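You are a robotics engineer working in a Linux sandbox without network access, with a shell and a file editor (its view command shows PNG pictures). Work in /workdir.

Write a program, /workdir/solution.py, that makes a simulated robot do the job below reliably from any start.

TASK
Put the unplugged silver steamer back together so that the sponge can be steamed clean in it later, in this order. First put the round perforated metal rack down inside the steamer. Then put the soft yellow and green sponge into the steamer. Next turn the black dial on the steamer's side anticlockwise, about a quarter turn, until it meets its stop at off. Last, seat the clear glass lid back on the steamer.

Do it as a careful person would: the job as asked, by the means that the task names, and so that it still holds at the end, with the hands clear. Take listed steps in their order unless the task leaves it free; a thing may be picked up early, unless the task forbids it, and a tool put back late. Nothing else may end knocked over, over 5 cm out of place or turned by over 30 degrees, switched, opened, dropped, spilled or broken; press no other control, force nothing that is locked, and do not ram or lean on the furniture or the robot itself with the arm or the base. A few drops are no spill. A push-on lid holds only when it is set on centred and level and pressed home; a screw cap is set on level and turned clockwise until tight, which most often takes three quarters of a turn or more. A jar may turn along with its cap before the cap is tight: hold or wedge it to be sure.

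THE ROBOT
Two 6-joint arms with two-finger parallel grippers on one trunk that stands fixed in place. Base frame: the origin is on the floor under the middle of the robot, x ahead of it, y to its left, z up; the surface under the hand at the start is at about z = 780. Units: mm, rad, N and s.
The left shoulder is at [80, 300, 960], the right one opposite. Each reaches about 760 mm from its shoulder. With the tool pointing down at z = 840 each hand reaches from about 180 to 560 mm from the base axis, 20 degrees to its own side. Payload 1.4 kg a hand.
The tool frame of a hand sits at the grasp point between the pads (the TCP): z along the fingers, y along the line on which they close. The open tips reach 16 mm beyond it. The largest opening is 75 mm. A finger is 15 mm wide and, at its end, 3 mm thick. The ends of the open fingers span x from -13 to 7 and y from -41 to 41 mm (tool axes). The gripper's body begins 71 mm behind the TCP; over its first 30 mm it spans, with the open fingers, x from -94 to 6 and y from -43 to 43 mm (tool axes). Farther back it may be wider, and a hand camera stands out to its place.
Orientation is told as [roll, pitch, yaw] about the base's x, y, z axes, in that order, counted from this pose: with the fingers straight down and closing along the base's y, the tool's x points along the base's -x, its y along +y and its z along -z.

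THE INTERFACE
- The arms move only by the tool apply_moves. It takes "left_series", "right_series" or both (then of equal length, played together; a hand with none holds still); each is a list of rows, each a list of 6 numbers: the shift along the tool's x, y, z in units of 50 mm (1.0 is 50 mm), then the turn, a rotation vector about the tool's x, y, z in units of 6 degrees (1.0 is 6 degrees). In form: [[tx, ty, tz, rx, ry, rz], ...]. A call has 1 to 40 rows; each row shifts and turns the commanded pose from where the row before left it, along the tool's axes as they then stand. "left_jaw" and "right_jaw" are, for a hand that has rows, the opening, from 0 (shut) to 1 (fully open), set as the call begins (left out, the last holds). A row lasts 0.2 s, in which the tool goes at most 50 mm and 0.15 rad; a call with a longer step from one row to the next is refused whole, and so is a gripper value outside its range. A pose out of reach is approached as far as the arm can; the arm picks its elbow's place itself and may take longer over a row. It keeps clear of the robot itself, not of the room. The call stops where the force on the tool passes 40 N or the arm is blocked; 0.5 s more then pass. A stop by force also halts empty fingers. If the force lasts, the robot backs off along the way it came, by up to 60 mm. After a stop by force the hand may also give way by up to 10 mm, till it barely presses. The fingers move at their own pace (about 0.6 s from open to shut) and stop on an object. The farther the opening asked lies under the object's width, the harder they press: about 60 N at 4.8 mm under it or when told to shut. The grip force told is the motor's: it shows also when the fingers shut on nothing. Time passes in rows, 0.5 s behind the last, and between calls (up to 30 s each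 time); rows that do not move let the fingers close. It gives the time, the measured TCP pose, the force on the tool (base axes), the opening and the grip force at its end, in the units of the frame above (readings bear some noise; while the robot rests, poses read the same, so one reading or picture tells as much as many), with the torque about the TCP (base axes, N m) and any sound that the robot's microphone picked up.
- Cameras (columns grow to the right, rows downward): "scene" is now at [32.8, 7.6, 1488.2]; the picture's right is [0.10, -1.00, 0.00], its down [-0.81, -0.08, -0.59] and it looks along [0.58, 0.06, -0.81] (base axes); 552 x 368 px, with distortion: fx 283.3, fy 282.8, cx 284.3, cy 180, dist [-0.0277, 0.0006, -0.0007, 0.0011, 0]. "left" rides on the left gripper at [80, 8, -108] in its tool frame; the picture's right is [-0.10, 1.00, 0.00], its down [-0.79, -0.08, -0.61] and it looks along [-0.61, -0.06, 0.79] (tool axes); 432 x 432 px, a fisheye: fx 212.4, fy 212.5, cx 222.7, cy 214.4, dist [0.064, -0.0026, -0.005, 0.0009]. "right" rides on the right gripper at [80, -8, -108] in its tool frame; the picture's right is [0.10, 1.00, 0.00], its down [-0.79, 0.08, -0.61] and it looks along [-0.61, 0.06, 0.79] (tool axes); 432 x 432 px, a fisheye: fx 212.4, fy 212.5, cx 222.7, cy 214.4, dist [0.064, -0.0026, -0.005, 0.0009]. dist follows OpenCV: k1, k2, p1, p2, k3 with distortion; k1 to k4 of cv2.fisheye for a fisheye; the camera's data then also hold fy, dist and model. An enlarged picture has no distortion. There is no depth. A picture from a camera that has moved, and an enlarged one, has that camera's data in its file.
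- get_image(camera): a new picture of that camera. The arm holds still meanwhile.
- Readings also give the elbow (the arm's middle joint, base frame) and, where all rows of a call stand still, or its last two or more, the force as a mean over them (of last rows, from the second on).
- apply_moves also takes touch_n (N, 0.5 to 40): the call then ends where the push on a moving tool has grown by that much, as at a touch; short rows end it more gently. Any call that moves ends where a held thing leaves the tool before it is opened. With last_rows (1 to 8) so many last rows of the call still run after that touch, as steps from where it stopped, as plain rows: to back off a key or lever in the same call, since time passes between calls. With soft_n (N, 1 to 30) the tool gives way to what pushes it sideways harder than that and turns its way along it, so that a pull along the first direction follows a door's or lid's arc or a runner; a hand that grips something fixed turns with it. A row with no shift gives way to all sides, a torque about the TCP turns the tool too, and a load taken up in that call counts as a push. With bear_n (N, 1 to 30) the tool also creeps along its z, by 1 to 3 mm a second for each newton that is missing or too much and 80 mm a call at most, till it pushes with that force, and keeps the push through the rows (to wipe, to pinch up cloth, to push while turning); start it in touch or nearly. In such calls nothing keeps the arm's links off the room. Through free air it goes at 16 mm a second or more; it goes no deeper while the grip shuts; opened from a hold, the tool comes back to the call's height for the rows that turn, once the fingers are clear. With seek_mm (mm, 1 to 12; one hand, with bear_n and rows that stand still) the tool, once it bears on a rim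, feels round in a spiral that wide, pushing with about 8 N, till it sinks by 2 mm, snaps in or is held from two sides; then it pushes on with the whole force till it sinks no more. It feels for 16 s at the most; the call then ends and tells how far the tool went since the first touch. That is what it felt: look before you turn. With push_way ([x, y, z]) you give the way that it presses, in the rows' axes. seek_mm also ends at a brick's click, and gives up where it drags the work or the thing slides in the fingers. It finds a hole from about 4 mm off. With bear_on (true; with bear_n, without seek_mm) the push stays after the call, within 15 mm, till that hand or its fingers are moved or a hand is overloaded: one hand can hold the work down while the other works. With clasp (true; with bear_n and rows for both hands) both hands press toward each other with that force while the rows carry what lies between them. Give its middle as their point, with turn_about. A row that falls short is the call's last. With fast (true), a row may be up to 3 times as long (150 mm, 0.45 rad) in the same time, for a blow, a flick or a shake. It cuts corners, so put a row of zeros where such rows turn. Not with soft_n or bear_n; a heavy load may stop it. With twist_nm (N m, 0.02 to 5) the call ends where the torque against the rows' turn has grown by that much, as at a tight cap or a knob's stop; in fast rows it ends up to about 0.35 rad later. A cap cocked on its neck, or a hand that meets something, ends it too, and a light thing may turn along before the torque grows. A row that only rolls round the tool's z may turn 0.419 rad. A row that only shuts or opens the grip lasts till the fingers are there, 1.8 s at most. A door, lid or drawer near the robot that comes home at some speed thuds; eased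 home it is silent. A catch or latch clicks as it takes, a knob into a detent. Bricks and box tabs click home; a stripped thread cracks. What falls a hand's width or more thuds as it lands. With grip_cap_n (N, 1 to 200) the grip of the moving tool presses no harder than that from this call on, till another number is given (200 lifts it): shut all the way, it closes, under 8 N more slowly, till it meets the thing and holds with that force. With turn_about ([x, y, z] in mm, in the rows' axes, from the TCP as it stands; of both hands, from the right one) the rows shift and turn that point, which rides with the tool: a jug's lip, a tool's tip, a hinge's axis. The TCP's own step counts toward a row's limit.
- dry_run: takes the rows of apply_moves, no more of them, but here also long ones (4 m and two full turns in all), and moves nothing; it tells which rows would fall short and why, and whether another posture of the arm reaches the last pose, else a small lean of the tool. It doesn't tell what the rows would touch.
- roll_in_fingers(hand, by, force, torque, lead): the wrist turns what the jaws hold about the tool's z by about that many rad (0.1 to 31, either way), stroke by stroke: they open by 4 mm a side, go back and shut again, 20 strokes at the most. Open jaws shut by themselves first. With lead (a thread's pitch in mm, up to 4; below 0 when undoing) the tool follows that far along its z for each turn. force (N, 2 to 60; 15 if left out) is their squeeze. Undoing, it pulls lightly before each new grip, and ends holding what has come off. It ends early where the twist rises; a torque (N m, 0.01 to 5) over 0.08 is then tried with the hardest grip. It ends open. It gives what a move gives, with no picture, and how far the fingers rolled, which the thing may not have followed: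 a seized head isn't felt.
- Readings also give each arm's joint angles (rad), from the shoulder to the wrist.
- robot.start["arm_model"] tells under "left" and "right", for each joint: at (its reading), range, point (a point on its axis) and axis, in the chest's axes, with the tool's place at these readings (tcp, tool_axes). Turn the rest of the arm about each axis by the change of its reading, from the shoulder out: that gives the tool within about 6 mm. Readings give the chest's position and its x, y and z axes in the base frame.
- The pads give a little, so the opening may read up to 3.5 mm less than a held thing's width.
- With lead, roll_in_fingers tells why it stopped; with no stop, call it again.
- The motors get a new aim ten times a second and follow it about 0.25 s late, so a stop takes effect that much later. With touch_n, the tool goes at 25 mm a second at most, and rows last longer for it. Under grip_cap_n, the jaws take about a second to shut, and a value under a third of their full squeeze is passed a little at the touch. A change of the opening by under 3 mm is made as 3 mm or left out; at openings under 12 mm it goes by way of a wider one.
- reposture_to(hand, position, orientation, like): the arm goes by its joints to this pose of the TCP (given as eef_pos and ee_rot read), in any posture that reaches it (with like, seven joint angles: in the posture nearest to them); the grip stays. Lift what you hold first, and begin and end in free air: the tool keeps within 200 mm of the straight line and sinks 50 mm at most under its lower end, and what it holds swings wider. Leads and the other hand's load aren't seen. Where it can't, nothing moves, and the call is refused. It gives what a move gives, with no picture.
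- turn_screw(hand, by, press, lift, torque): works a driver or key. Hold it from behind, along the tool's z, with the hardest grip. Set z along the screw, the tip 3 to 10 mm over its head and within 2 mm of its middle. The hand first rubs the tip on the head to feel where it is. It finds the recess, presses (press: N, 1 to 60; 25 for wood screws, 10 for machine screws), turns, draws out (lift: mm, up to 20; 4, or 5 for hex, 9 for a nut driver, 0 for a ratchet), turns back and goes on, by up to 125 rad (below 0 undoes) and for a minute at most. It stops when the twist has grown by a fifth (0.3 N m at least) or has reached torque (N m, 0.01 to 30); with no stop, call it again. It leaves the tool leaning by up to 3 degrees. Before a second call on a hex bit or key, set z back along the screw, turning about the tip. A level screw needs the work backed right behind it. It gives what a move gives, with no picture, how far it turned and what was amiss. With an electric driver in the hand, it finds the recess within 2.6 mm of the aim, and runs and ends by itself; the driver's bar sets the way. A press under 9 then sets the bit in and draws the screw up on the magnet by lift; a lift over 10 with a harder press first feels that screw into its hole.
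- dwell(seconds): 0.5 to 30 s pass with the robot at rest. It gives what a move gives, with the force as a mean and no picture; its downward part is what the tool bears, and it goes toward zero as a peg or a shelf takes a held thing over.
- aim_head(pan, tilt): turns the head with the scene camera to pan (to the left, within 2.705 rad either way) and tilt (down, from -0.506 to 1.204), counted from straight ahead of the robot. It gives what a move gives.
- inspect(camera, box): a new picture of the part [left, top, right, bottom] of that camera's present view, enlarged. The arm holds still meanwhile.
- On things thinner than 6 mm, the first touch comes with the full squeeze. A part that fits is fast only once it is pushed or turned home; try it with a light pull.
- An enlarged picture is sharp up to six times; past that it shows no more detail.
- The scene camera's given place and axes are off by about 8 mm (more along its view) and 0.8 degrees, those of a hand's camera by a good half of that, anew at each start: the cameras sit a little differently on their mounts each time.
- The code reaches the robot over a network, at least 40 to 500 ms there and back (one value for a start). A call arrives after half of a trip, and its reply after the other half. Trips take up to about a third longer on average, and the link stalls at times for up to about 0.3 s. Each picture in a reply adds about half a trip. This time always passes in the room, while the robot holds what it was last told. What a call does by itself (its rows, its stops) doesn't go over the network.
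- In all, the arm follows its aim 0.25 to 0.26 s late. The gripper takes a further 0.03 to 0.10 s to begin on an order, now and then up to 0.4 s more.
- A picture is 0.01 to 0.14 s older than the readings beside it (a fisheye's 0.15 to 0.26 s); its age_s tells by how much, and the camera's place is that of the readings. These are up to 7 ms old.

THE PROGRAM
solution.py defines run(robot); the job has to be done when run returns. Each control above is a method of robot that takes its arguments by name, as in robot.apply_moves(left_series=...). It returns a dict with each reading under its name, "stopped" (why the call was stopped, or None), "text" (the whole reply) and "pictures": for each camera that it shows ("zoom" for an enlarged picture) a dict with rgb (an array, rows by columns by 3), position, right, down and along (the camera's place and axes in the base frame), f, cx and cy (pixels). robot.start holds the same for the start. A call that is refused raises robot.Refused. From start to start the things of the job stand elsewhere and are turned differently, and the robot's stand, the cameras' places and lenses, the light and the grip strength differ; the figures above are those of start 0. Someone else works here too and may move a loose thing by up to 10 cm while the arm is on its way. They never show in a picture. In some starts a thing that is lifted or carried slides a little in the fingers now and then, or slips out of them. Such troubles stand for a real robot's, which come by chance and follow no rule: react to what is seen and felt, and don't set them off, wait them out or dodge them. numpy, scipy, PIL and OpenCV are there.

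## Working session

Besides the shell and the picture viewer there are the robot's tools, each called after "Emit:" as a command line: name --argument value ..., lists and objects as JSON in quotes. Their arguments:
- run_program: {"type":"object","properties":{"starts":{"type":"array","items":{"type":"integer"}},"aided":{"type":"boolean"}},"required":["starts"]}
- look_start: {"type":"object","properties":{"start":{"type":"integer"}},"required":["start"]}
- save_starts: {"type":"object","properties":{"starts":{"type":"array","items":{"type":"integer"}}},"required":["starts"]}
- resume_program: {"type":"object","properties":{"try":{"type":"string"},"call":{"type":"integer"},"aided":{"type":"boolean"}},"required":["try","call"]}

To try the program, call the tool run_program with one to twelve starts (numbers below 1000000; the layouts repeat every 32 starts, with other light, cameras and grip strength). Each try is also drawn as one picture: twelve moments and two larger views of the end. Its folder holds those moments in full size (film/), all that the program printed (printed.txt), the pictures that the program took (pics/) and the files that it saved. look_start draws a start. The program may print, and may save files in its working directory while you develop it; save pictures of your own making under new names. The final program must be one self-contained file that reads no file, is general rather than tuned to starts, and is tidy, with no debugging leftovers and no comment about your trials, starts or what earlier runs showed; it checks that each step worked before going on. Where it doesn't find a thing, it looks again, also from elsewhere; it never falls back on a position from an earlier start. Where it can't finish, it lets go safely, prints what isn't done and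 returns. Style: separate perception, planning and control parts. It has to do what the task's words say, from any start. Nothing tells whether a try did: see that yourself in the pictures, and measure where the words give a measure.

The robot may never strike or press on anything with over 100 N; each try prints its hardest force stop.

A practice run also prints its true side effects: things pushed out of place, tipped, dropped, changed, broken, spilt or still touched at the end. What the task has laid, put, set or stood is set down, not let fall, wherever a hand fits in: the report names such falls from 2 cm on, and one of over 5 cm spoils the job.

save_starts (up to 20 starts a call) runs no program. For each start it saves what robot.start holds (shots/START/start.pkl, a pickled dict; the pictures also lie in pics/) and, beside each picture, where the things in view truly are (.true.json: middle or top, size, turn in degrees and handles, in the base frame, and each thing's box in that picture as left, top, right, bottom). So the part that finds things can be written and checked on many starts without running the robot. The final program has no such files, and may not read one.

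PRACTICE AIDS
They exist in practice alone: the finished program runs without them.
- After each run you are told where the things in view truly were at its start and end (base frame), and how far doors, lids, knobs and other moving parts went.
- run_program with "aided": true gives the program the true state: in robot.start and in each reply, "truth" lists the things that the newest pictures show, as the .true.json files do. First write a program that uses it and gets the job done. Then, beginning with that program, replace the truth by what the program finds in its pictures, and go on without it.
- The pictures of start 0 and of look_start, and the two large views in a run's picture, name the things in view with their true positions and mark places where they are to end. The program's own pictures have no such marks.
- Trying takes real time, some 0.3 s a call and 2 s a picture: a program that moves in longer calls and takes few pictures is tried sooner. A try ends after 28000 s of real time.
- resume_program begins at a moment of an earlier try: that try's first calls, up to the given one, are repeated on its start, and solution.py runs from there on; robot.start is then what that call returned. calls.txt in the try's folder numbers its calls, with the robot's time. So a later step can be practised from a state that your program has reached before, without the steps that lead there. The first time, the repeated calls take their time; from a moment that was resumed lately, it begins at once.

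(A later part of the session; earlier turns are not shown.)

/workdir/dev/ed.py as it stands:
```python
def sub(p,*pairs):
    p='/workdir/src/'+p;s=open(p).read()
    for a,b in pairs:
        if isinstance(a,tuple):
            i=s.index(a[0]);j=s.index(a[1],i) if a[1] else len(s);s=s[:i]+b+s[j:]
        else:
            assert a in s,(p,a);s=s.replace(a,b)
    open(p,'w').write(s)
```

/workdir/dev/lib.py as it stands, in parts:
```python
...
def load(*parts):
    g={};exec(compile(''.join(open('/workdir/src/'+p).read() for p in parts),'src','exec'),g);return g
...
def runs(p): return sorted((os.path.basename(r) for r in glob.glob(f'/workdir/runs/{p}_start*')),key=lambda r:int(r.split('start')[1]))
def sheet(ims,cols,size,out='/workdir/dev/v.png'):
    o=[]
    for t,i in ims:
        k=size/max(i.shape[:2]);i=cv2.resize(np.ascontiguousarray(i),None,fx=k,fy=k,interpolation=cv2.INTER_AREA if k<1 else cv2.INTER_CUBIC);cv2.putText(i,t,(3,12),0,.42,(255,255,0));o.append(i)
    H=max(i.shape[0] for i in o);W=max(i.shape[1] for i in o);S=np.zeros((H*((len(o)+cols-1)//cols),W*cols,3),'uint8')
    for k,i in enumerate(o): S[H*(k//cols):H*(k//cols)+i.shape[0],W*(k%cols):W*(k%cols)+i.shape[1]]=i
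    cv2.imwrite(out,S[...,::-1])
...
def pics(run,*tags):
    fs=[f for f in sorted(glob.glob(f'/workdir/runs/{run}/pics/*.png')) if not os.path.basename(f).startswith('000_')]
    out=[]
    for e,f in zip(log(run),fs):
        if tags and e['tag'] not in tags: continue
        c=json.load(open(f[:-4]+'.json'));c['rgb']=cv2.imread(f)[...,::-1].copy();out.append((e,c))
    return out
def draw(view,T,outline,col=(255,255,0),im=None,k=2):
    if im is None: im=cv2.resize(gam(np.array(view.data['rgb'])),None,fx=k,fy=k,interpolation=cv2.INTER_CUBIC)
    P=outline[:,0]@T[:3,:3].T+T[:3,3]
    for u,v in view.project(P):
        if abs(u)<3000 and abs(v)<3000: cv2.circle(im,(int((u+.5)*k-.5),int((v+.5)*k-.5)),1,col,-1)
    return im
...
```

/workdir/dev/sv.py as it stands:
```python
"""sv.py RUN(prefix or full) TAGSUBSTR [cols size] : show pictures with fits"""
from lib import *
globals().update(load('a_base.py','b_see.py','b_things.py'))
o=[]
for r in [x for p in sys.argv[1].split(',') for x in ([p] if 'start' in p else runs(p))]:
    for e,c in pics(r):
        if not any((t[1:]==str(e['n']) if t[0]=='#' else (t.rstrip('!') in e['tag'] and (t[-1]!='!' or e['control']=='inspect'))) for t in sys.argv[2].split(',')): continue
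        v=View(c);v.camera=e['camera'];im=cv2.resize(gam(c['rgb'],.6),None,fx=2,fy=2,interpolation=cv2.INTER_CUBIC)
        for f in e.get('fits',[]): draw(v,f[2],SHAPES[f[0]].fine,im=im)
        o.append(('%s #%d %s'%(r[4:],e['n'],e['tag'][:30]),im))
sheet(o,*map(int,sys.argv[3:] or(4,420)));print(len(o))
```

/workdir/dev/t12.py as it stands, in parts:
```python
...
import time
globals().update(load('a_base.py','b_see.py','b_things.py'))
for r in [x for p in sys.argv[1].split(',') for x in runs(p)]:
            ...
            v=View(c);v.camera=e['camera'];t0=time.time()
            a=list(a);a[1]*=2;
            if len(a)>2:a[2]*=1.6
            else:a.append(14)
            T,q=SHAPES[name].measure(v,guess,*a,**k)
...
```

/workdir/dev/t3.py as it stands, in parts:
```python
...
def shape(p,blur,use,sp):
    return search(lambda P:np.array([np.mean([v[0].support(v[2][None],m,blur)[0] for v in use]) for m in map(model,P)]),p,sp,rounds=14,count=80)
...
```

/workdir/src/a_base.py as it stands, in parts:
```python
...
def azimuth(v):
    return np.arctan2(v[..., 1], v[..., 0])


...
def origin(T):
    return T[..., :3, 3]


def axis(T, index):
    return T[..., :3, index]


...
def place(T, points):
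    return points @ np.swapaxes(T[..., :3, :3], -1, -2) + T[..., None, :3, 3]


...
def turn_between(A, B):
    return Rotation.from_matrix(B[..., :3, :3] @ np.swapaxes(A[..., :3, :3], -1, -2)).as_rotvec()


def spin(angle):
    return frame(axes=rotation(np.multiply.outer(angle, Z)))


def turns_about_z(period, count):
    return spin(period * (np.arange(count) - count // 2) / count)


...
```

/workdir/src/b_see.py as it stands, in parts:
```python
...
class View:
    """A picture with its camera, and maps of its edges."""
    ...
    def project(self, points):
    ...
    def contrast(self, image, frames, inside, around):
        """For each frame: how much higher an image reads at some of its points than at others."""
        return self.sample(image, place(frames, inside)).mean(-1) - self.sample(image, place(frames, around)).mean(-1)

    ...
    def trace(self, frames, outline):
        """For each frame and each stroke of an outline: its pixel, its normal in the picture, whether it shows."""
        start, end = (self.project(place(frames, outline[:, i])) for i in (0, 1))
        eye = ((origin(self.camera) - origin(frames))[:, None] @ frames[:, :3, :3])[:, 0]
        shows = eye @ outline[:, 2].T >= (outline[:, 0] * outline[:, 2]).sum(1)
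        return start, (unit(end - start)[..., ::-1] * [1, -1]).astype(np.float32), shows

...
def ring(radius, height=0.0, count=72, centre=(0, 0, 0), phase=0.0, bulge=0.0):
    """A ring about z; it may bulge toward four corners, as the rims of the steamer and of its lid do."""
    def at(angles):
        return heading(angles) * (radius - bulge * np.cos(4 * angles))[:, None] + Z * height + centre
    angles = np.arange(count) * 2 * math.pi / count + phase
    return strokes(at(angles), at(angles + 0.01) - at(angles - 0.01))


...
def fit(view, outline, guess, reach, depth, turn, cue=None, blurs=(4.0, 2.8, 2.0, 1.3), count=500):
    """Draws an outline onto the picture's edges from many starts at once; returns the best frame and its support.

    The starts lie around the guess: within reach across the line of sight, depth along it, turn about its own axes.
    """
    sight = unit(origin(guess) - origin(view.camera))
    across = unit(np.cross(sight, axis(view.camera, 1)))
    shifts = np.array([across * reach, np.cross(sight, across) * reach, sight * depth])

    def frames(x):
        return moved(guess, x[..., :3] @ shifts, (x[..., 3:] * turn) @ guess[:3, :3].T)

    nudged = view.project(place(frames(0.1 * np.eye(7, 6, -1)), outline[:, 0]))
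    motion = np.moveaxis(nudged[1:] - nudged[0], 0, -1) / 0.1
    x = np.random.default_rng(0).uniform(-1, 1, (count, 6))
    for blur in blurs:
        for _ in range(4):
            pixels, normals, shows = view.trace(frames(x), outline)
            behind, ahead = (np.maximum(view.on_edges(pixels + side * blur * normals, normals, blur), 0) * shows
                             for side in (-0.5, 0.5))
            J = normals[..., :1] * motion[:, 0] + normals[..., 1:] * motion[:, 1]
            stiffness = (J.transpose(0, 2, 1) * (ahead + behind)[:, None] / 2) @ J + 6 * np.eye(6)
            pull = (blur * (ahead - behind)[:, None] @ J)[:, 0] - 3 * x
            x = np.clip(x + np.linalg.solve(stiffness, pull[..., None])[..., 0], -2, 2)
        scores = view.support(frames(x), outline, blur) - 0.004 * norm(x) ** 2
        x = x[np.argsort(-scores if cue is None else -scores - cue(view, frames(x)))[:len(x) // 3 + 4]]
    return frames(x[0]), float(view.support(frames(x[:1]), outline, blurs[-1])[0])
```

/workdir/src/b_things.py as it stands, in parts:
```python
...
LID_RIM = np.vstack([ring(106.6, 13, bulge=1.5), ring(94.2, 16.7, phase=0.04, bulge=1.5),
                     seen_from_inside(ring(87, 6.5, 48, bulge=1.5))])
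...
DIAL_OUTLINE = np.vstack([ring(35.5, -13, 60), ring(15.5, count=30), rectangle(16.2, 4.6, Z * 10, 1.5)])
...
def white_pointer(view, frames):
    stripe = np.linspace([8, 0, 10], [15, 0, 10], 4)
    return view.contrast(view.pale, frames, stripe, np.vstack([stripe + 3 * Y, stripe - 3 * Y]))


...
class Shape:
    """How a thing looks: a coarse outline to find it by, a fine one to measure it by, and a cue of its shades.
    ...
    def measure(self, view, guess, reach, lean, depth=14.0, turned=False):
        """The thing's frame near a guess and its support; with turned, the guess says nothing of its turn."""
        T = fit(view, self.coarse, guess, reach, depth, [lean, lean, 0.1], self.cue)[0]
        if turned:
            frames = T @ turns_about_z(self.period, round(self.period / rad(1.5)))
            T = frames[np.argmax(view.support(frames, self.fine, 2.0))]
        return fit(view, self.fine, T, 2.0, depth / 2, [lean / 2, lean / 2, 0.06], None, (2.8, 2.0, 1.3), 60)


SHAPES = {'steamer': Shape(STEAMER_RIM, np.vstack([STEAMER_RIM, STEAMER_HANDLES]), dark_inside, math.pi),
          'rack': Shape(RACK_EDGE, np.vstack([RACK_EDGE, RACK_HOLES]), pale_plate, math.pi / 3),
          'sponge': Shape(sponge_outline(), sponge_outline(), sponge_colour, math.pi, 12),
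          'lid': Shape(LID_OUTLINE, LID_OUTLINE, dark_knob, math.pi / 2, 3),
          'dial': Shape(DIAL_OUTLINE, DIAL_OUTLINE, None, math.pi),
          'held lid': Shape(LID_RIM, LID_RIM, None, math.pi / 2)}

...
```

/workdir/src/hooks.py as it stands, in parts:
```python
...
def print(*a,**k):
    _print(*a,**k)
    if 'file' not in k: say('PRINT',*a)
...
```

Emit:
run_program --starts '[3,1,8]' --aided true

```text
start 3: the program ran to its end; ended at 372 s after 161 calls; force stops 0; side effects: none; picture: runs/016_start3/film.png
truly, at the start (base frame, mm): steaming rack middle [512.0, -278.0, 810.0], turned -6.0 degrees; food steamer middle [503.0, 0.0, 900.0], turned -90.0 degrees; sponge middle [310.0, -330.0, 796.0]; food steamer heat dial middle [388.0, 0.0, 832.0], turned to 120.0 degrees (shut 210.0, open 0.0); food steamer lid middle [479.0, 284.0, 811.0], turned -105.0 degrees; net mat middle [647.0, -542.0, 782.0], its own corners [[798.0, -680.0, 783.0], [801.0, -407.0, 781.0], [512.0, -389.0, 781.0], [493.0, -677.0, 782.0]], 100% lying open; raw flower cracker middle [778.0, 220.0, 786.0]; raw flower cracker middle [759.0, 128.0, 786.0]; food steamer cord middle [715.0, 27.0, 793.0]; net mat middle [713.0, -600.0, 784.0], its own corners [[866.0, -735.0, 783.0], [848.0, -448.0, 782.0], [574.0, -452.0, 782.0], [566.0, -738.0, 785.0]], 100% lying open
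truly, at the end (base frame, mm): food steamer middle [501.0, 1.0, 900.0], turned -92.0 degrees; food steamer heat dial middle [385.0, 4.0, 832.0], turned to 209.8 degrees (shut 210.0, open 0.0); food steamer lid middle [500.0, -1.0, 1045.0], turned -71.0 degrees
truly, parts that move: food steamer heat dial turns from 210 (shut) to 0 (open) degrees: 120 at the start, 120 to 210 on the way, 209.8 at the end

start 1: the program ran to its end; ended at 459 s after 174 calls; force stops 0; side effects: none; picture: runs/016_start1/film.png
truly, at the start (base frame, mm): steaming rack middle [475.0, -319.0, 810.0], turned 173.0 degrees; food steamer middle [415.0, -40.0, 900.0], turned -8.0 degrees; sponge middle [307.0, -412.0, 796.0]; food steamer heat dial middle [399.0, -154.0, 832.0], turned to 120.0 degrees (shut 210.0, open 0.0); food steamer lid middle [475.0, 238.0, 811.0], turned 2.0 degrees; food steamer cord middle [617.0, -12.0, 788.0]; food steamer plug middle [723.0, -130.0, 801.0], turned 91.0 degrees; net mat middle [697.0, -592.0, 782.0], its own corners [[848.0, -730.0, 783.0], [851.0, -457.0, 781.0], [562.0, -439.0, 781.0], [543.0, -727.0, 782.0]], 100% lying open
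truly, at the end (base frame, mm): food steamer middle [415.0, -40.0, 900.0], turned -8.0 degrees; food steamer heat dial middle [399.0, -155.0, 832.0], turned to 210.0 degrees (shut 210.0, open 0.0); food steamer lid middle [420.0, -42.0, 1049.0], turned 22.0 degrees
truly, parts that move: food steamer heat dial turns from 210 (shut) to 0 (open) degrees: 120 at the start, 120 to 210 on the way, 210 at the end

start 8: the program ran to its end; ended at 386 s after 180 calls; force stops 0; side effects: none; picture: runs/016_start8/film.png
truly, at the start (base frame, mm): steaming rack middle [575.0, -337.0, 810.0], turned 82.0 degrees; food steamer middle [468.0, -57.0, 900.0], turned -91.0 degrees; sponge middle [418.0, -398.0, 796.0]; food steamer heat dial middle [353.0, -56.0, 832.0], turned to 120.0 degrees (shut 210.0, open 0.0); food steamer lid middle [408.0, 250.0, 811.0], turned 0.0 degrees; net mat middle [697.0, -592.0, 782.0], its own corners [[848.0, -730.0, 783.0], [851.0, -457.0, 781.0], [562.0, -439.0, 781.0], [543.0, -727.0, 782.0]], 100% lying open
truly, at the end (base frame, mm): food steamer middle [514.0, -46.0, 900.0], turned -97.0 degrees; food steamer heat dial middle [400.0, -32.0, 832.0], turned to 210.0 degrees (shut 210.0, open 0.0); food steamer lid middle [513.0, -48.0, 1045.0], turned 34.0 degrees
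truly, parts that move: food steamer heat dial turns from 210 (shut) to 0 (open) degrees: 120 at the start, 120 to 210 on the way, 210 at the end
turn_dial: the left arm fell short: out of reach
turn_dial: the left arm fell short: out of reach
```

```bash
cd /workdir; cat > dev/tr.sh <<'E'
#!/bin/sh
# tr.sh RUN START STEP : part of a trace
awk -v s="$3" '/^=====/{p=($2==s)} p' /workdir/runs/$1_start$2/trace.txt | sed 's/  */ /g; s/\[ /[/g; s/\.0\([],]\)/\1/g' | cut -c1-150
E
chmod +x dev/tr.sh; dev/tr.sh 016 3 put_lid;  dev/tr.sh 016 1 put_lid | tail -32
```

```text
===== put_lid
 127 fit steamer measure<find 0.59 [493.7 3.8 1022.3] yaw -1 tilt 0.6 high 85 off [-4. -2. 2.] [1. -0. -1.]
 129 fit lid measure<find 0.65 [471.5 285.7 778.7] yaw -16 tilt 0.3 high 41 off [-3. -2. -1.] [0. -0. -16.]
 130 l go<pick_lid [449 322 889][-58 39 0] lag [0 0 1] 0.4 sag [0 0 0 0 0 0] F [0 2 2] op 70.4
 132 fit lid sight<pick_lid 0.41 [470.9 278.2 771.1] yaw -12 tilt 5.1 high -160 off [-1. -7. -9.] [-2. 5. 3.]
 133 l pick_lid<put_lid [453 316 872][-61 39 0] lag [2 0 1] 0.4 sag [0 0 0 0 0 0] F [-4 -2 1] op 70.4
 134 fit lid sight<pick_lid 0.39 [470.8 286.2 781.4] yaw -12 tilt 0.1 high -131 off [-1. 0. 1.] [-0. 0. 4.]
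 135 l pick_lid<put_lid [470 285 835][-67 39 0] lag [1 1 0] 0.3 sag [0 0 0 0 0 0] F [-2 1 2] op 70.4
 136 l jaw grip<pick_lid [471 285 834][-66 39 0] op 43.0
 TRUE lid c [467, 286, 837] y -105.0 t 4
 137 l lift<pick_lid [461 287 861][-68 41 -4] lag [11 -1 19] 3.9 sag [0 0 0 0 0 0] F [0 0 -6] op 43.0
 TRUE lid c [477, 287, 911] y -104.0 t 1
 138 l lift<pick_lid [470 288 934][-65 40 0] lag [2 -2 1] 1.6 sag [0 -2 -1 0 -2 0] F [-2 0 -8] op 43.0
 TRUE lid c [475, -3, 1113] y -73.0 t 1
 139 l go<seat_lid [481 2 1125][-36 42 -2] lag [13 1 7] 4.2 sag [0 -2 -1 -1 -3 0] F [-9 8 -14] op 43.0
 141 fit steamer measure<shifted 0.21 [559. -0.6 1004.1] yaw 99 tilt 2.4 high 150 off [-19. 8. -16.] [-0. 3. -80.]
 TRUE lid c [486, -4, 1117] y -71.0 t 3
 142 l settle<seat_lid [492 3 1130][-33 40 -1] lag [1 0 2] 1.2 sag [0 -1 -2 -3 -1 0] F [-2 3 -6] op 43.0
 143 fit held lid measure<weigh 0.47 [480.6 -0.9 1084.3] yaw 20 tilt 2.4 high 7 off [-10. -5. 8.] [0. -4. 2.]
 TRUE lid c [500, 2, 1081] y -70.0 t 1
 144 l lower_to<seat_lid [507 8 1093][-32 43 -3] lag [0 0 5] 1.1 sag [0 -1 -2 -3 -1 0] F [-8 5 -11] op 43.0
 TRUE lid c [501, 1, 1082] y -70.0 t 1
 145 l settle<seat_lid [508 8 1095][-32 43 -3] lag [-1 0 3] 0.8 sag [0 -2 -2 -3 0 0] F [-4 2 -8] op 43.0
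 TRUE lid c [502, 3, 1083] y -69.0 t 1
 146 l settle<seat_lid [508 8 1096][-31 43 -2] lag [-1 0 2] 0.5 sag [0 -2 -2 -4 0 0] F [0 0 -6] op 43.0
 147 fit held lid measure<weigh 0.49 [494.4 6. 1050.5] yaw 22 tilt 0.8 high 123 off [-0. 2. -1.] [0. 0. -1.]
 TRUE lid c [503, 1, 1067] y -70.0 t 1
 148 l lower_to<seat_lid [508 6 1080][-32 43 -3] lag [0 0 -2] 0.5 sag [0 -2 -2 -4 0 0] F [13 -7 4] op 43.0
 149 fit held lid measure<weigh 0.47 [494.8 4. 1034.9] yaw 21 tilt 1.2 high 135 off [0. 0. -0.] [0. 0. -0.]
 TRUE lid c [501, 0, 1064] y -70.0 t 1
 150 l lower_to<seat_lid [508 7 1077][-33 42 -3] lag [-1 -1 -3] 0.3 sag [0 -2 -2 -4 0 0] F [11 -6 1] op 43.0
 TRUE lid c [501, 0, 1061] y -70.0 t 1
 151 l settle<seat_lid [507 5 1074][-33 42 -3] lag [1 1 0] 0.4 sag [0 -2 -1 -4 0 0] F [6 -3 1] op 43.0
 152 fit held lid measure<weigh 0.47 [494.1 3. 1028.4] yaw 21 tilt 0.7 high 109 off [1. 0. 0.] [0. -0. 1.]
 TRUE lid c [501, -1, 1045] y -71.0 t 0
 153 l lower_to<seat_lid [507 6 1058][-34 42 -3] lag [-1 0 -4] 0.5 sag [0 -2 -1 -4 0 0] F [5 -3 0] op 43.0
 154 fit held lid measure<weigh 0.51 [493.3 1.6 1013.4] yaw 20 tilt 0.2 high -125 off [-2. -2. 1.] [-0. 0. -0.]
 TRUE dial c [385, 4, 832] n 209.8
 TRUE lid c [500, -1, 1045] y -71.0 t 0
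 155 l seat_lid<put_lid [506 6 1057][-34 42 -3] lag [0 0 -3] 0.6 sag [0 0 0 0 0 0] F [4 -3 2] op 43.0
 156 fit held lid measure<weigh 0.50 [492.8 1.8 1012.7] yaw 20 tilt 0.4 high -121 off [1. 0. 1.] [0. 0. 0.]
 157 l jaw seat_lid<put_lid [506 7 1056][-34 42 -3] op 69.9
 158 l seat_lid<put_lid [471 30 1115][-34 42 -3] lag [-2 1 4] 0.6 sag [0 0 0 0 0 0] F [0 0 -2] op 69.9
 159 l go<rest [234 626 1010][62 60 0] lag [0 0 0] 0.3 sag [0 0 0 0 0 0] F [1 -1 0] op 69.9
 161 fit lid measure<put_lid 0.36 [472.3 5. 1024.5] yaw -176 tilt 4.4 high -43 off [-21. 1. 17.] [-3. -3. 5.]
 151 l go<seat_lid [395 -41 1124][-52 42 -3] lag [13 -2 9] 4.2 sag [0 -2 -1 -1 -2 0] F [0 3 -6] op 42.3
 153 fit steamer measure<shifted 0.24 [418.6 -47.9 1054.1] yaw -178 tilt 4.4 high -161 off [-11. 7. 34.] [-4. 2. -79.]
 TRUE lid c [409, -51, 1116] y 25.0 t 5
 154 l settle<seat_lid [407 -44 1134][-49 40 -1] lag [1 0 -2] 0.9 sag [0 -1 -2 -3 0 0] F [-1 2 -7] op 42.3
 155 fit held lid measure<weigh 0.53 [403.7 -53.1 1083.6] yaw 25 tilt 4.9 high 18 off [-4. -9. 4.] [2. -6. 1.]
 TRUE lid c [419, -42, 1081] y 27.0 t 1
 156 l lower_to<seat_lid [419 -34 1100][-51 42 -7] lag [-2 1 3] 0.6 sag [0 -1 -2 -3 0 0] F [0 0 -2] op 42.3
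 TRUE lid c [419, -41, 1080] y 27.0 t 1
 157 l settle<seat_lid [418 -33 1100][-51 42 -7] lag [-1 1 3] 0.7 sag [0 -2 -2 -3 0 0] F [2 -2 -3] op 42.3
 TRUE lid c [417, -40, 1086] y 27.0 t 0
 158 l settle<seat_lid [417 -32 1106][-51 41 -7] lag [1 -1 -3] 0.3 sag [0 -2 -2 -3 0 0] F [5 -4 -2] op 42.3
 159 l settle<seat_lid [416 -32 1106][-51 41 -7] lag [1 -1 -2] 0.3 sag [0 -2 -2 -3 0 0] F [1 -1 -4] op 42.3
 160 fit held lid measure<weigh 0.46 [409. -42.6 1053.8] yaw 25 tilt 0.3 high -171 off [-0. 0. -2.] [-0. 0. -2.]
 TRUE lid c [417, -40, 1066] y 25.0 t 1
 161 l lower_to<seat_lid [417 -33 1085][-52 42 -6] lag [1 -1 -1] 0.6 sag [0 -2 -2 -3 0 0] F [1 -2 -4] op 42.3
 162 fit held lid measure<weigh 0.45 [409.8 -42.9 1032.2] yaw 23 tilt 0.5 high 147 off [0. -1. -1.] [-1. 0. -0.]
 TRUE lid c [416, -41, 1064] y 24.0 t 1
 163 l lower_to<seat_lid [415 -32 1084][-53 42 -6] lag [1 -1 -2] 0.3 sag [0 -2 -2 -3 0 0] F [5 -4 0] op 42.3
 TRUE lid c [417, -41, 1063] y 24.0 t 1
 164 l settle<seat_lid [416 -34 1082][-53 42 -6] lag [0 1 -1] 0.2 sag [0 -2 -2 -4 0 0] F [2 -3 -1] op 42.3
 165 fit held lid measure<weigh 0.45 [409.6 -43.9 1029.4] yaw 23 tilt 0.2 high 75 off [0. -0. 1.] [0. -0. 0.]
 TRUE lid c [420, -42, 1050] y 23.0 t 2
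 166 l lower_to<seat_lid [419 -34 1069][-54 40 -5] lag [-2 1 -8] 1.4 sag [0 -2 -2 -4 0 0] F [3 -3 2] op 42.3
 167 fit held lid measure<weigh 0.45 [413.8 -45.1 1016.6] yaw 23 tilt 1.5 high 2 off [1. -0. 0.] [0. -0. 2.]
 TRUE lid c [421, -42, 1049] y 22.0 t 2
 168 l seat_lid<put_lid [420 -33 1067][-54 40 -5] lag [-2 0 -6] 1.6 sag [0 0 0 0 0 0] F [1 -2 2] op 42.3
 169 fit held lid measure<weigh 0.46 [414.5 -44.5 1016.4] yaw 23 tilt 1.9 high 3 off [0. -0. 2.] [-0. -0. 1.]
 TRUE lid c [420, -42, 1049] y 22.0 t 2
 170 l jaw seat_lid<put_lid [418 -32 1066][-54 41 -5] op 70.4
 171 l seat_lid<put_lid [390 2 1122][-55 41 -6] lag [0 1 2] 0.2 sag [0 0 0 0 0 0] F [1 -1 -2] op 70.4
 172 l go<rest [235 630 1011][62 59 0] lag [-1 -3 -1] 0.8 sag [0 0 0 0 0 0] F [2 2 0] op 70.4
 174 fit lid measure<put_lid 0.49 [418.4 -45.1 1010.9] yaw -75 tilt 2.5 high -5 off [9. -2. 3.] [-1. -2. 24.]
```

```bash
cd /workdir; dev/tr.sh 016 8 turn_dial | grep -v "plan_dial\|TRUE sponge\|TRUE rack" | head -70; echo; dev/tr.sh 016 1 turn_dial| grep -v "TRUE sponge\|TRUE rack"
```

```text
===== turn_dial
 100 fit steamer measure<find 0.52 [467.4 -62.9 1022.2] yaw -1 tilt 0.5 high 95 off [-1. 3. 2.] [0. 0. -1.]
 101 l go<read_dial [293 -50 904][-6 51 -18] lag [1 -2 3] 0.7 sag [0 0 0 0 0 0] F [0 4 1] op 24.0
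 dial_turn 0.58 turn -10
 104 l go<twist [307 -55 875][27 27 108] lag [0 1 -2] 0.6 sag [0 0 0 0 0 0] F [-1 4 0] op 24.0
 107 fit dial sight<twist 0.41 [336.6 -63.9 834.4] yaw -90 tilt 92.0 high 0 off [-16. -3. 2.] [-8. -2. 1.]
 108 l twist<turn_dial [319 -57 839][29 23 110] lag [0 1 -2] 0.2 sag [0 0 0 0 0 0] F [0 1 2] op 24.0
 110 fit dial sight<twist 0.59 [351.8 -64.2 831.6] yaw -92 tilt 87.9 high -2 off [-1. -4. -0.] [-11. 2. -1.]
 111 l twist<turn_dial [324 -56 834][29 15 107] lag [0 -2 4] 1.1 sag [0 0 0 0 0 0] F [0 4 0] op 24.0
 112 l settle<twist [325 -59 839][28 15 105] lag [-1 1 -1] 0.7 sag [0 0 0 0 0 1] F [0 -12 -4] op 24.0
 TRUE dial c [353, -56, 832] n 125.2
 113 l twist<turn_dial [337 -61 843][23 9 100] lag [0 0 -2] 1.0 sag [0 0 0 0 0 1] F [1 10 0] op 24.1
 TRUE dial c [353, -56, 832] n 125.9
 114 l jaw grip<twist [336 -62 837][23 9 99] op 10.4
 TRUE dial c [353, -56, 832] n 136.1
 !! 115 None [('left hand out of reach, approached as far as the arm can', "row 6 (row 6: the arm would meet the robot's body; short by 1.0 mm and 0.0
 115 l twist<turn_dial [336 -62 836][23 8 87] lag [0 0 0] 0.1 sag [0 0 0 0 0 0] F [-2 -5 0] op 9.4
PRINT turn_dial: the left arm fell short: out of reach
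 TRUE dial c [353, -56, 832] n 140.4
 !! 116 None [('heard', 'click')]
 116 l jaw recover<attempt [337 -64 835][22 8 86] op 24.5
 !! 117 None [('left hand out of reach, approached as far as the arm can', "row 2 (row 2: the arm would meet the robot's body; short by 2.0 mm and 0.0
 117 l leave<rest [338 -64 835][22 8 85] lag [0 0 0] 0.1 sag [0 0 0 0 0 0] F [-1 -6 -2] op 24.5
PRINT turn_dial: the left arm fell short: out of reach
 TRUE steamer c [514, -46, 900] y -97.0 t 0
 TRUE dial c [400, -32, 832] n 188.3
 119 l go<rest [232 629 996][61 62 -1] lag [1 -3 14] 1.8 sag [0 0 0 0 0 0] F [1 -1 -2] op 24.5
 121 fit steamer measure<find 0.57 [514.6 -52.4 1021. ] yaw -8 tilt 0.5 high 65 off [-1. 2. 1.] [0. -0. -8.]
 122 l go<read_dial [351 1 878][-27 34 -66] lag [0 -2 1] 1.1 sag [0 0 0 0 0 0] F [-1 3 2] op 24.5
 dial_turn 0.66 turn 67
 125 l go<twist [339 -30 876][1 23 24] lag [0 -1 -3] 1.4 sag [0 0 0 0 0 0] F [0 1 3] op 24.5
 128 fit dial sight<twist 0.70 [384.3 -42.4 840.7] yaw -100 tilt 90.5 high -8 off [-16. -5. 9.] [-5. 0. -1.]
 129 l twist<turn_dial [353 -32 840][1 24 25] lag [1 -1 -2] 1.0 sag [0 0 0 0 0 0] F [0 1 1] op 24.5
 130 l settle<twist [354 -34 839][2 23 25] lag [-1 1 -1] 0.8 sag [0 1 0 0 0 -1] F [-1 3 1] op 24.5
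 132 fit dial sight<twist 0.64 [399.9 -37.6 832.1] yaw -99 tilt 90.9 high -7 off [-1. -0. 0.] [-1. -1. 0.]
 133 l twist<turn_dial [364 -35 840][2 23 25] lag [-1 1 -2] 0.7 sag [0 1 0 0 0 -1] F [-1 0 1] op 24.5
 134 l twist<turn_dial [384 -38 840][2 24 25] lag [-1 1 -2] 0.7 sag [0 1 0 0 0 -1] F [-2 4 1] op 24.5
 135 l settle<twist [383 -37 837][3 24 26] lag [0 0 1] 0.1 sag [0 1 0 0 1 -1] F [-2 3 2] op 24.5
 TRUE dial c [400, -32, 832] n 187.3
 136 l jaw grip<twist [383 -36 838][3 23 26] op 8.8
 TRUE dial c [400, -32, 832] n 210.0
 !! 137 None [('heard', 'click')]
 137 l twist<turn_dial [385 -33 842][-12 26 -10] lag [-2 -1 -3] 3.6 sag [0 1 0 0 1 -1] F [1 -4 1] op 12.6
 138 l twist<turn_dial [384 -33 841][-11 27 -7] lag [-1 -1 -3] 2.6 sag [0 1 0 0 1 -1] F [-1 3 3] op 11.7
 139 l jaw twist<turn_dial [384 -35 841][-11 27 -9] op 23.6
 140 l leave<twist [339 -26 878][-11 27 -9] lag [0 -3 3] 0.6 sag [0 1 0 0 1 -1] F [2 0 -4] op 23.6
 141 l go<read_dial [351 0 880][-27 34 -66] lag [0 -1 -1] 1.5 sag [0 0 0 0 0 0] F [-1 0 2] op 23.6
 dial_turn 0.63 turn 90
 144 l go<rest [232 630 995][61 61 -1] lag [2 -3 15] 1.5 sag [0 0 0 0 0 0] F [0 0 -3] op 23.6

===== turn_dial
 114 fit steamer measure<find 0.50 [409.9 -43.3 1019.3] yaw 81 tilt 0.8 high 67 off [2. -1. -1.] [0. -1. 81.]
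 plan_dial 21
 plan_dial 51
 115 r go<read_dial [392 -215 888][90 40 31] lag [4 1 2] 1.0 sag [0 0 0 0 0 0] F [-4 1 0] op 23.9
 dial_turn 0.66 turn -1
 plan_dial 21
 118 r go<twist [380 -216 868][68 3 90] lag [1 -1 0] 0.5 sag [0 0 0 0 0 0] F [0 -2 2] op 23.9
 121 fit dial sight<twist 0.58 [397. -162.5 827.6] yaw -6 tilt 90.6 high 84 off [5. -6. -4.] [1. 0. 3.]
 plan_dial 22
 122 r twist<turn_dial [381 -201 834][68 3 90] lag [1 -1 -1] 0.2 sag [0 0 0 0 0 0] F [-2 -1 2] op 23.9
 124 fit dial sight<twist 0.56 [393.6 -156.7 831.3] yaw -9 tilt 90.2 high 81 off [2. 0. -1.] [0. 1. 1.]
 plan_dial 23
 125 r twist<turn_dial [381 -192 832][69 3 90] lag [2 -1 1] 0.5 sag [0 0 0 0 0 0] F [-1 1 0] op 23.9
 126 r settle<twist [386 -194 834][69 3 90] lag [-2 1 -1] 0.1 sag [0 0 0 0 0 0] F [0 1 1] op 23.9
 127 r twist<turn_dial [390 -174 835][73 3 90] lag [-2 1 -2] 0.3 sag [0 0 0 0 0 0] F [-2 -2 2] op 23.9
 128 r settle<twist [389 -173 835][73 3 90] lag [-2 0 -1] 0.3 sag [0 0 0 0 0 0] F [-1 -1 2] op 23.9
 TRUE dial c [399, -155, 832] n 121.0
 129 r jaw grip<twist [388 -173 833][73 3 89] op 9.0
 TRUE dial c [399, -155, 832] n 210.0
 !! 130 None [('heard', 'click, click')]
 130 r twist<turn_dial [387 -176 841][75 26 -11] lag [1 2 -3] 1.8 sag [0 0 0 0 0 0] F [2 -3 2] op 9.7
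 131 r twist<turn_dial [387 -176 842][76 27 -1] lag [1 3 -3] 1.0 sag [0 0 0 0 0 0] F [-4 -2 4] op 8.6
 132 r jaw twist<turn_dial [387 -176 842][75 27 -1] op 23.8
 133 r leave<twist [383 -216 880][73 27 -4] lag [-2 0 1] 0.6 sag [0 0 0 0 0 0] F [0 0 -3] op 23.8
 134 r go<read_dial [403 -217 887][93 37 43] lag [-1 0 0] 0.4 sag [0 0 0 0 0 0] F [-5 1 0] op 23.8
 dial_turn 0.62 turn 88
 137 r go<rest [235 -626 1009][-62 60 0] lag [-1 -1 1] 0.3 sag [0 0 0 0 0 0] F [2 -2 0] op 23.8
```

```bash
cd /workdir/dev; sed -i 's/for f in e.get(.fits.,\[\]): draw/for f in e.get("fits",[])[:1]: draw/' sv.py; python sv.py 016_start8 '#103,#107,#110' 3 420; cp v.png v1.png; python sv.py 016 'measure<put_lid!' 3 560; python - <<'E'
import cv2,numpy as np
a,b=cv2.imread('v1.png'),cv2.imread('v.png');S=np.zeros((a.shape[0]+b.shape[0],max(a.shape[1],b.shape[1]),3),'uint8');S[:a.shape[0],:a.shape[1]]=a;S[a.shape[0]:,:b.shape[1]]=b;cv2.imwrite('v.png',S)
E
```

```text
3
3
```

View /workdir/dev/v.png

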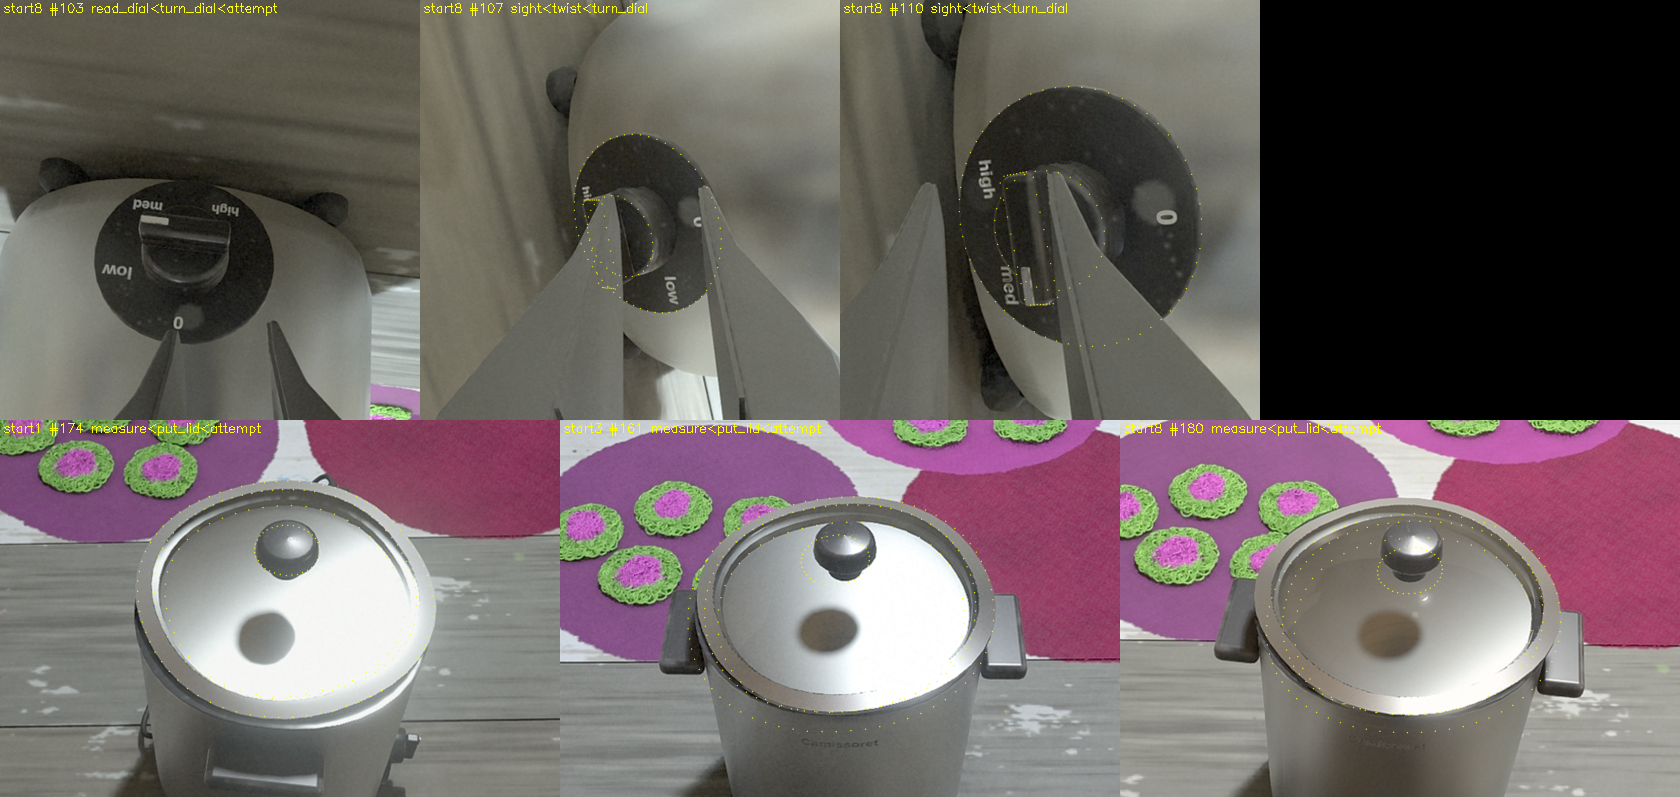

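```bash
cd /workdir/dev; python - <<'E'
from ed import sub
sub('b_things.py',("[lean, lean, 0.1], self.cue)[0]","[lean, lean, 0.1])[0]"))
E
sed -i 's/            a=list(a);a\[1\]\*=2;//; s/            if len(a)>2:a\[2\]\*=1.6//; s/            else:a.append(14)//' t12.py; python t12.py 016 | awk '{split($5,a," "); if ($0 ~ /\*\*\*/) print}' ; python - <<'E'
from lib import *
globals().update(load('a_base.py','b_see.py','b_things.py'))
for r in runs('016'):
    for e,c in pics(r):
        if 'read_dial' in e['tag'] and e['control']=='inspect':
            view=View(c);view.camera=e['camera'];dial=e['things']['dial']
            fits = [fit(view, DIAL_OUTLINE, dial @ spin(turn), 40.0, 20.0, [0.1, 0.1, 0.14], white_pointer) for turn in np.radians(range(-15, 106, 15))]
            bar, support = max(fits, key=lambda found: found[1] + white_pointer(view, found[0][None])[0])
            t=azimuth(axis(np.linalg.inv(dial) @ bar, 0));turns = t + np.radians(range(-16, 17,2))
            zero = np.array([0, 27.7, -13])
            digit, beside = zero + ring(1, count=12)[:, 0] * [1.4, 2.3, 0], zero + np.outer([-3.2, 0, 3.2], X)
            print(r,e['n'],'true %.0f world %.0f'%(e['truth']['dial']['now']-120,np.degrees(t)),'%.2f %.2f'%(support,white_pointer(view,bar[None])[0]),(100*view.contrast(view.pale, bar @ spin(-turns), digit, beside)).round().astype(int))
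E
```

```text
016_start1 100 sponge lower_sponge<put_sponge<attempt 0.35 -> 0.37 [-6.3  0.5  2.6] [-3.1  4.6 -1.5] 0.3s ***
016_start1 153 steamer measure<shifted<recheck 0.24 -> 0.21 [  2.7 -16.7  -5. ] [ 6.5 -4.2 72.9] 0.3s ***
016_start3 161 lid measure<put_lid<attempt 0.36 -> 0.62 [ 21.6  -3.2 -12.8] [ 2.4  3.6 16.3] 0.3s ***
016_start8 161 steamer measure<shifted<recheck 0.18 -> 0.19 [-4.6 13.  -4.7] [ -5.8  -1.4 -72.1] 0.3s ***
016_start8 180 lid measure<put_lid<attempt 0.21 -> 0.32 [ 6.9  8.5 11.7] [ 8.6 -0.7 -2.7] 0.3s ***
016_start1 117 true 0 world -3 0.66 0.32 [  0   1   0   0  -5  -7  -1  -5   0  18   6  -5   2  -7 -11  -1  -1]
016_start1 136 true 90 world 87 0.62 0.31 [  0   1   0  -3  -7  -2  -2  -3  14  14  -5  -1  -3 -12  -5   0  -2]
016_start3 105 true 0 world -2 0.66 0.25 [  1   0   0  -5  -8   0  -4   0  19   3  -8   0  -6 -10  -1   0  -2]
016_start3 123 true 90 world 87 0.65 0.25 [ 0  0  1  0 -6 -5  1 -6  4 18 -2 -3  1 -9 -7  2  0]
016_start8 103 true 0 world -7 0.58 0.29 [  0  -2 -11  -5  -5  -5  10   5  -6  -1  -7 -13  -2   1  -2  -1   1]
016_start8 124 true 68 world 70 0.66 0.24 [  0  -1  -8  -2  -1  -7   9  11  -7  -2  -1 -10  -3   0  -1  -1   0]
016_start8 143 true 90 world 89 0.63 0.33 [  0   1   1   0  -7  -3  -1  -4  11  15  -5  -3  -2 -10  -4  -1  -2]
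```

```bash
cd /workdir/dev; python - <<'E'
from ed import sub
sub('b_see.py',("""    nudged = view.project(place(frames(0.1 * np.eye(7, 6, -1)), outline[:, 0]))
    motion = np.moveaxis(nudged[1:] - nudged[0], 0, -1) / 0.1
""","""    points = place(guess, outline[:, 0])[:, None]
    lens = view.project(points + np.eye(3)) - view.project(points)
"""),
("""            pixels, normals, shows = view.trace(frames(x), outline)
""","""            T = frames(x)
            pixels, normals, shows = view.trace(T, outline)
"""),
("""            J = normals[..., :1] * motion[:, 0] + normals[..., 1:] * motion[:, 1]
""","""            way = normals[..., :1] * lens[..., 0] + normals[..., 1:] * lens[..., 1]
            lever = place(T, outline[:, 0]) - origin(T)[:, None]
            J = np.dstack([way @ shifts.T, np.cross(lever, way) @ guess[:3, :3] * turn])
"""))
sub('b_things.py',("""        T = fit(view, self.coarse, guess, reach, depth, [lean, lean, 0.1])[0]
        if turned:""","""        starts = guess @ turns_about_z(self.period, self.turns if turned else 1)
        T = max((fit(view, self.coarse, T, reach, depth, [lean, lean, 0.15], count=300) for T in starts), key=lambda found: found[1])[0]
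        if turned:"""),("dark_inside, math.pi)","dark_inside, math.pi, 6)"),("sponge_colour, math.pi, 12)","sponge_colour, math.pi, 10)"),
("'held lid': Shape(LID_RIM, LID_RIM, None, math.pi / 2)","'held lid': Shape(LID_RIM, LID_RIM, None, math.pi / 2, 3)"),
("[0.1, 0.1, 0.14], white_pointer)","[0.14, 0.14, 0.14], white_pointer)"))
E
python t12.py 016 > /tmp/o; grep '\*\*\*' /tmp/o; awk '{for(i=1;i<=NF;i++) if($i=="->"){a+=$(i-1);b+=$(i+1);n++}; t+=($NF=="***"?$(NF-1):$NF)} END{print a/n,b/n,t/n}' /tmp/o; python - <<'E'
from lib import *
globals().update(load('a_base.py','b_see.py','b_things.py'))
o=[]
for r in runs('016'):
    for e,c in pics(r):
        if 'read_dial' in e['tag'] and e['control']=='inspect':
            view=View(c);view.camera=e['camera'];dial=e['things']['dial']
            fits = [fit(view, DIAL_OUTLINE, dial @ spin(turn), 40.0, 20.0, [0.14, 0.14, 0.14], white_pointer) for turn in np.radians(range(-15, 106, 15))]
            bar, support = max(fits, key=lambda found: found[1] + white_pointer(view, found[0][None])[0])
            t=azimuth(axis(np.linalg.inv(dial) @ bar, 0));turns = t + np.radians(range(-16, 17,2))
            zero = np.array([0, 27.7, -13])
            digit, beside = zero + ring(1, count=12)[:, 0] * [1.4, 2.3, 0], zero + np.outer([-3.2, 0, 3.2], X)
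            print(r,e['n'],'true %.0f world %.0f'%(e['truth']['dial']['now']-120,np.degrees(t)),'%.2f %.2f'%(support,white_pointer(view,bar[None])[0]),(100*view.contrast(view.pale, bar @ spin(-turns), digit, beside)).round().astype(int),origin(bar-dial),np.degrees(turn_between(dial@spin(t),bar)))
            if r[-1]=='8': o.append((r,draw(view,bar,DIAL_OUTLINE,k=3)[250:1000,250:1000]))
sheet(o,3,500)
E
```

```text
016_start1 100 sponge lower_sponge<put_sponge<attempt 0.35 -> 0.38 [-6.3  0.5  2.6] [-3.1  4.6 -1.4] 0.2s ***
016_start1 153 steamer measure<shifted<recheck 0.24 -> 0.28 [  5.2 -17.1 -10. ] [ 2.1 -8.6 26.6] 0.7s ***
016_start1 174 lid measure<put_lid<attempt 0.49 -> 0.63 [-3.5  0.4  4.3] [-0.4  0.5  7.3] 0.5s ***
016_start3 161 lid measure<put_lid<attempt 0.36 -> 0.62 [ 21.2  -3.2 -12.4] [ 2.4  3.7 16.1] 0.4s ***
016_start8 154 lid sight<pick_lid<put_lid 0.29 -> 0.30 [ 2.5  0.8 -5.9] [ 3.3 -3.  18.9] 0.4s ***
016_start8 161 steamer measure<shifted<recheck 0.18 -> 0.19 [-3.6 10.3 -5.3] [ 2.3 -1.3 55.7] 0.9s ***
016_start8 180 lid measure<put_lid<attempt 0.21 -> 0.59 [ 1.8  5.9 15.1] [ 4.9  3.7 37.7] 0.5s ***
0.539375 0.547232 0.34375
016_start1 117 true 0 world -3 0.66 0.32 [  0   1   0   0  -5  -7  -1  -5   0  18   6  -5   2  -7 -11  -1  -1] [ 7.1 -2.7  4.6] [ 1.8 -0.3  1.6]
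016_start1 136 true 90 world 89 0.63 0.28 [  0   1   0  -3  -7  -3  -2  -4  13  14  -5  -2  -2 -11  -5   0  -2] [ 1.8  4.3 12.2] [ 0.1 -0.  -1.6]
016_start3 105 true 0 world -4 0.65 0.29 [ 1  0  0 -5 -7 -1 -4  1 17  2 -7  0 -7 -9 -1  0 -2] [7.1 9.2 0.1] [-0.   1.   1.8]
016_start3 123 true 90 world 87 0.65 0.25 [ 0  0  1  0 -6 -5  1 -6  4 18 -2 -4  1 -9 -7  2  0] [-6.4 11.5  2.1] [-0.   0.5  0.1]
016_start8 103 true 0 world -4 0.60 0.25 [  0  -3 -11  -2  -4  -5  15   7  -8   0  -6 -14  -1   1  -3  -1   1] [-11.6 -10.6  11.4] [-0.  -0.1  0.5]
016_start8 124 true 68 world 69 0.66 0.24 [  0  -1  -8  -3  -1  -7   9  11  -7  -2  -1 -10  -3   0  -1  -1   0] [-12.8  -4.   17.4] [-0.  -0.2  0.9]
016_start8 143 true 90 world 89 0.63 0.33 [  0   1   1   0  -6  -3   0  -4   9  16  -4  -3  -1 -10  -5  -1  -2] [3.7 4.3 6.5] [-0.4 -2.9  0.5]
```

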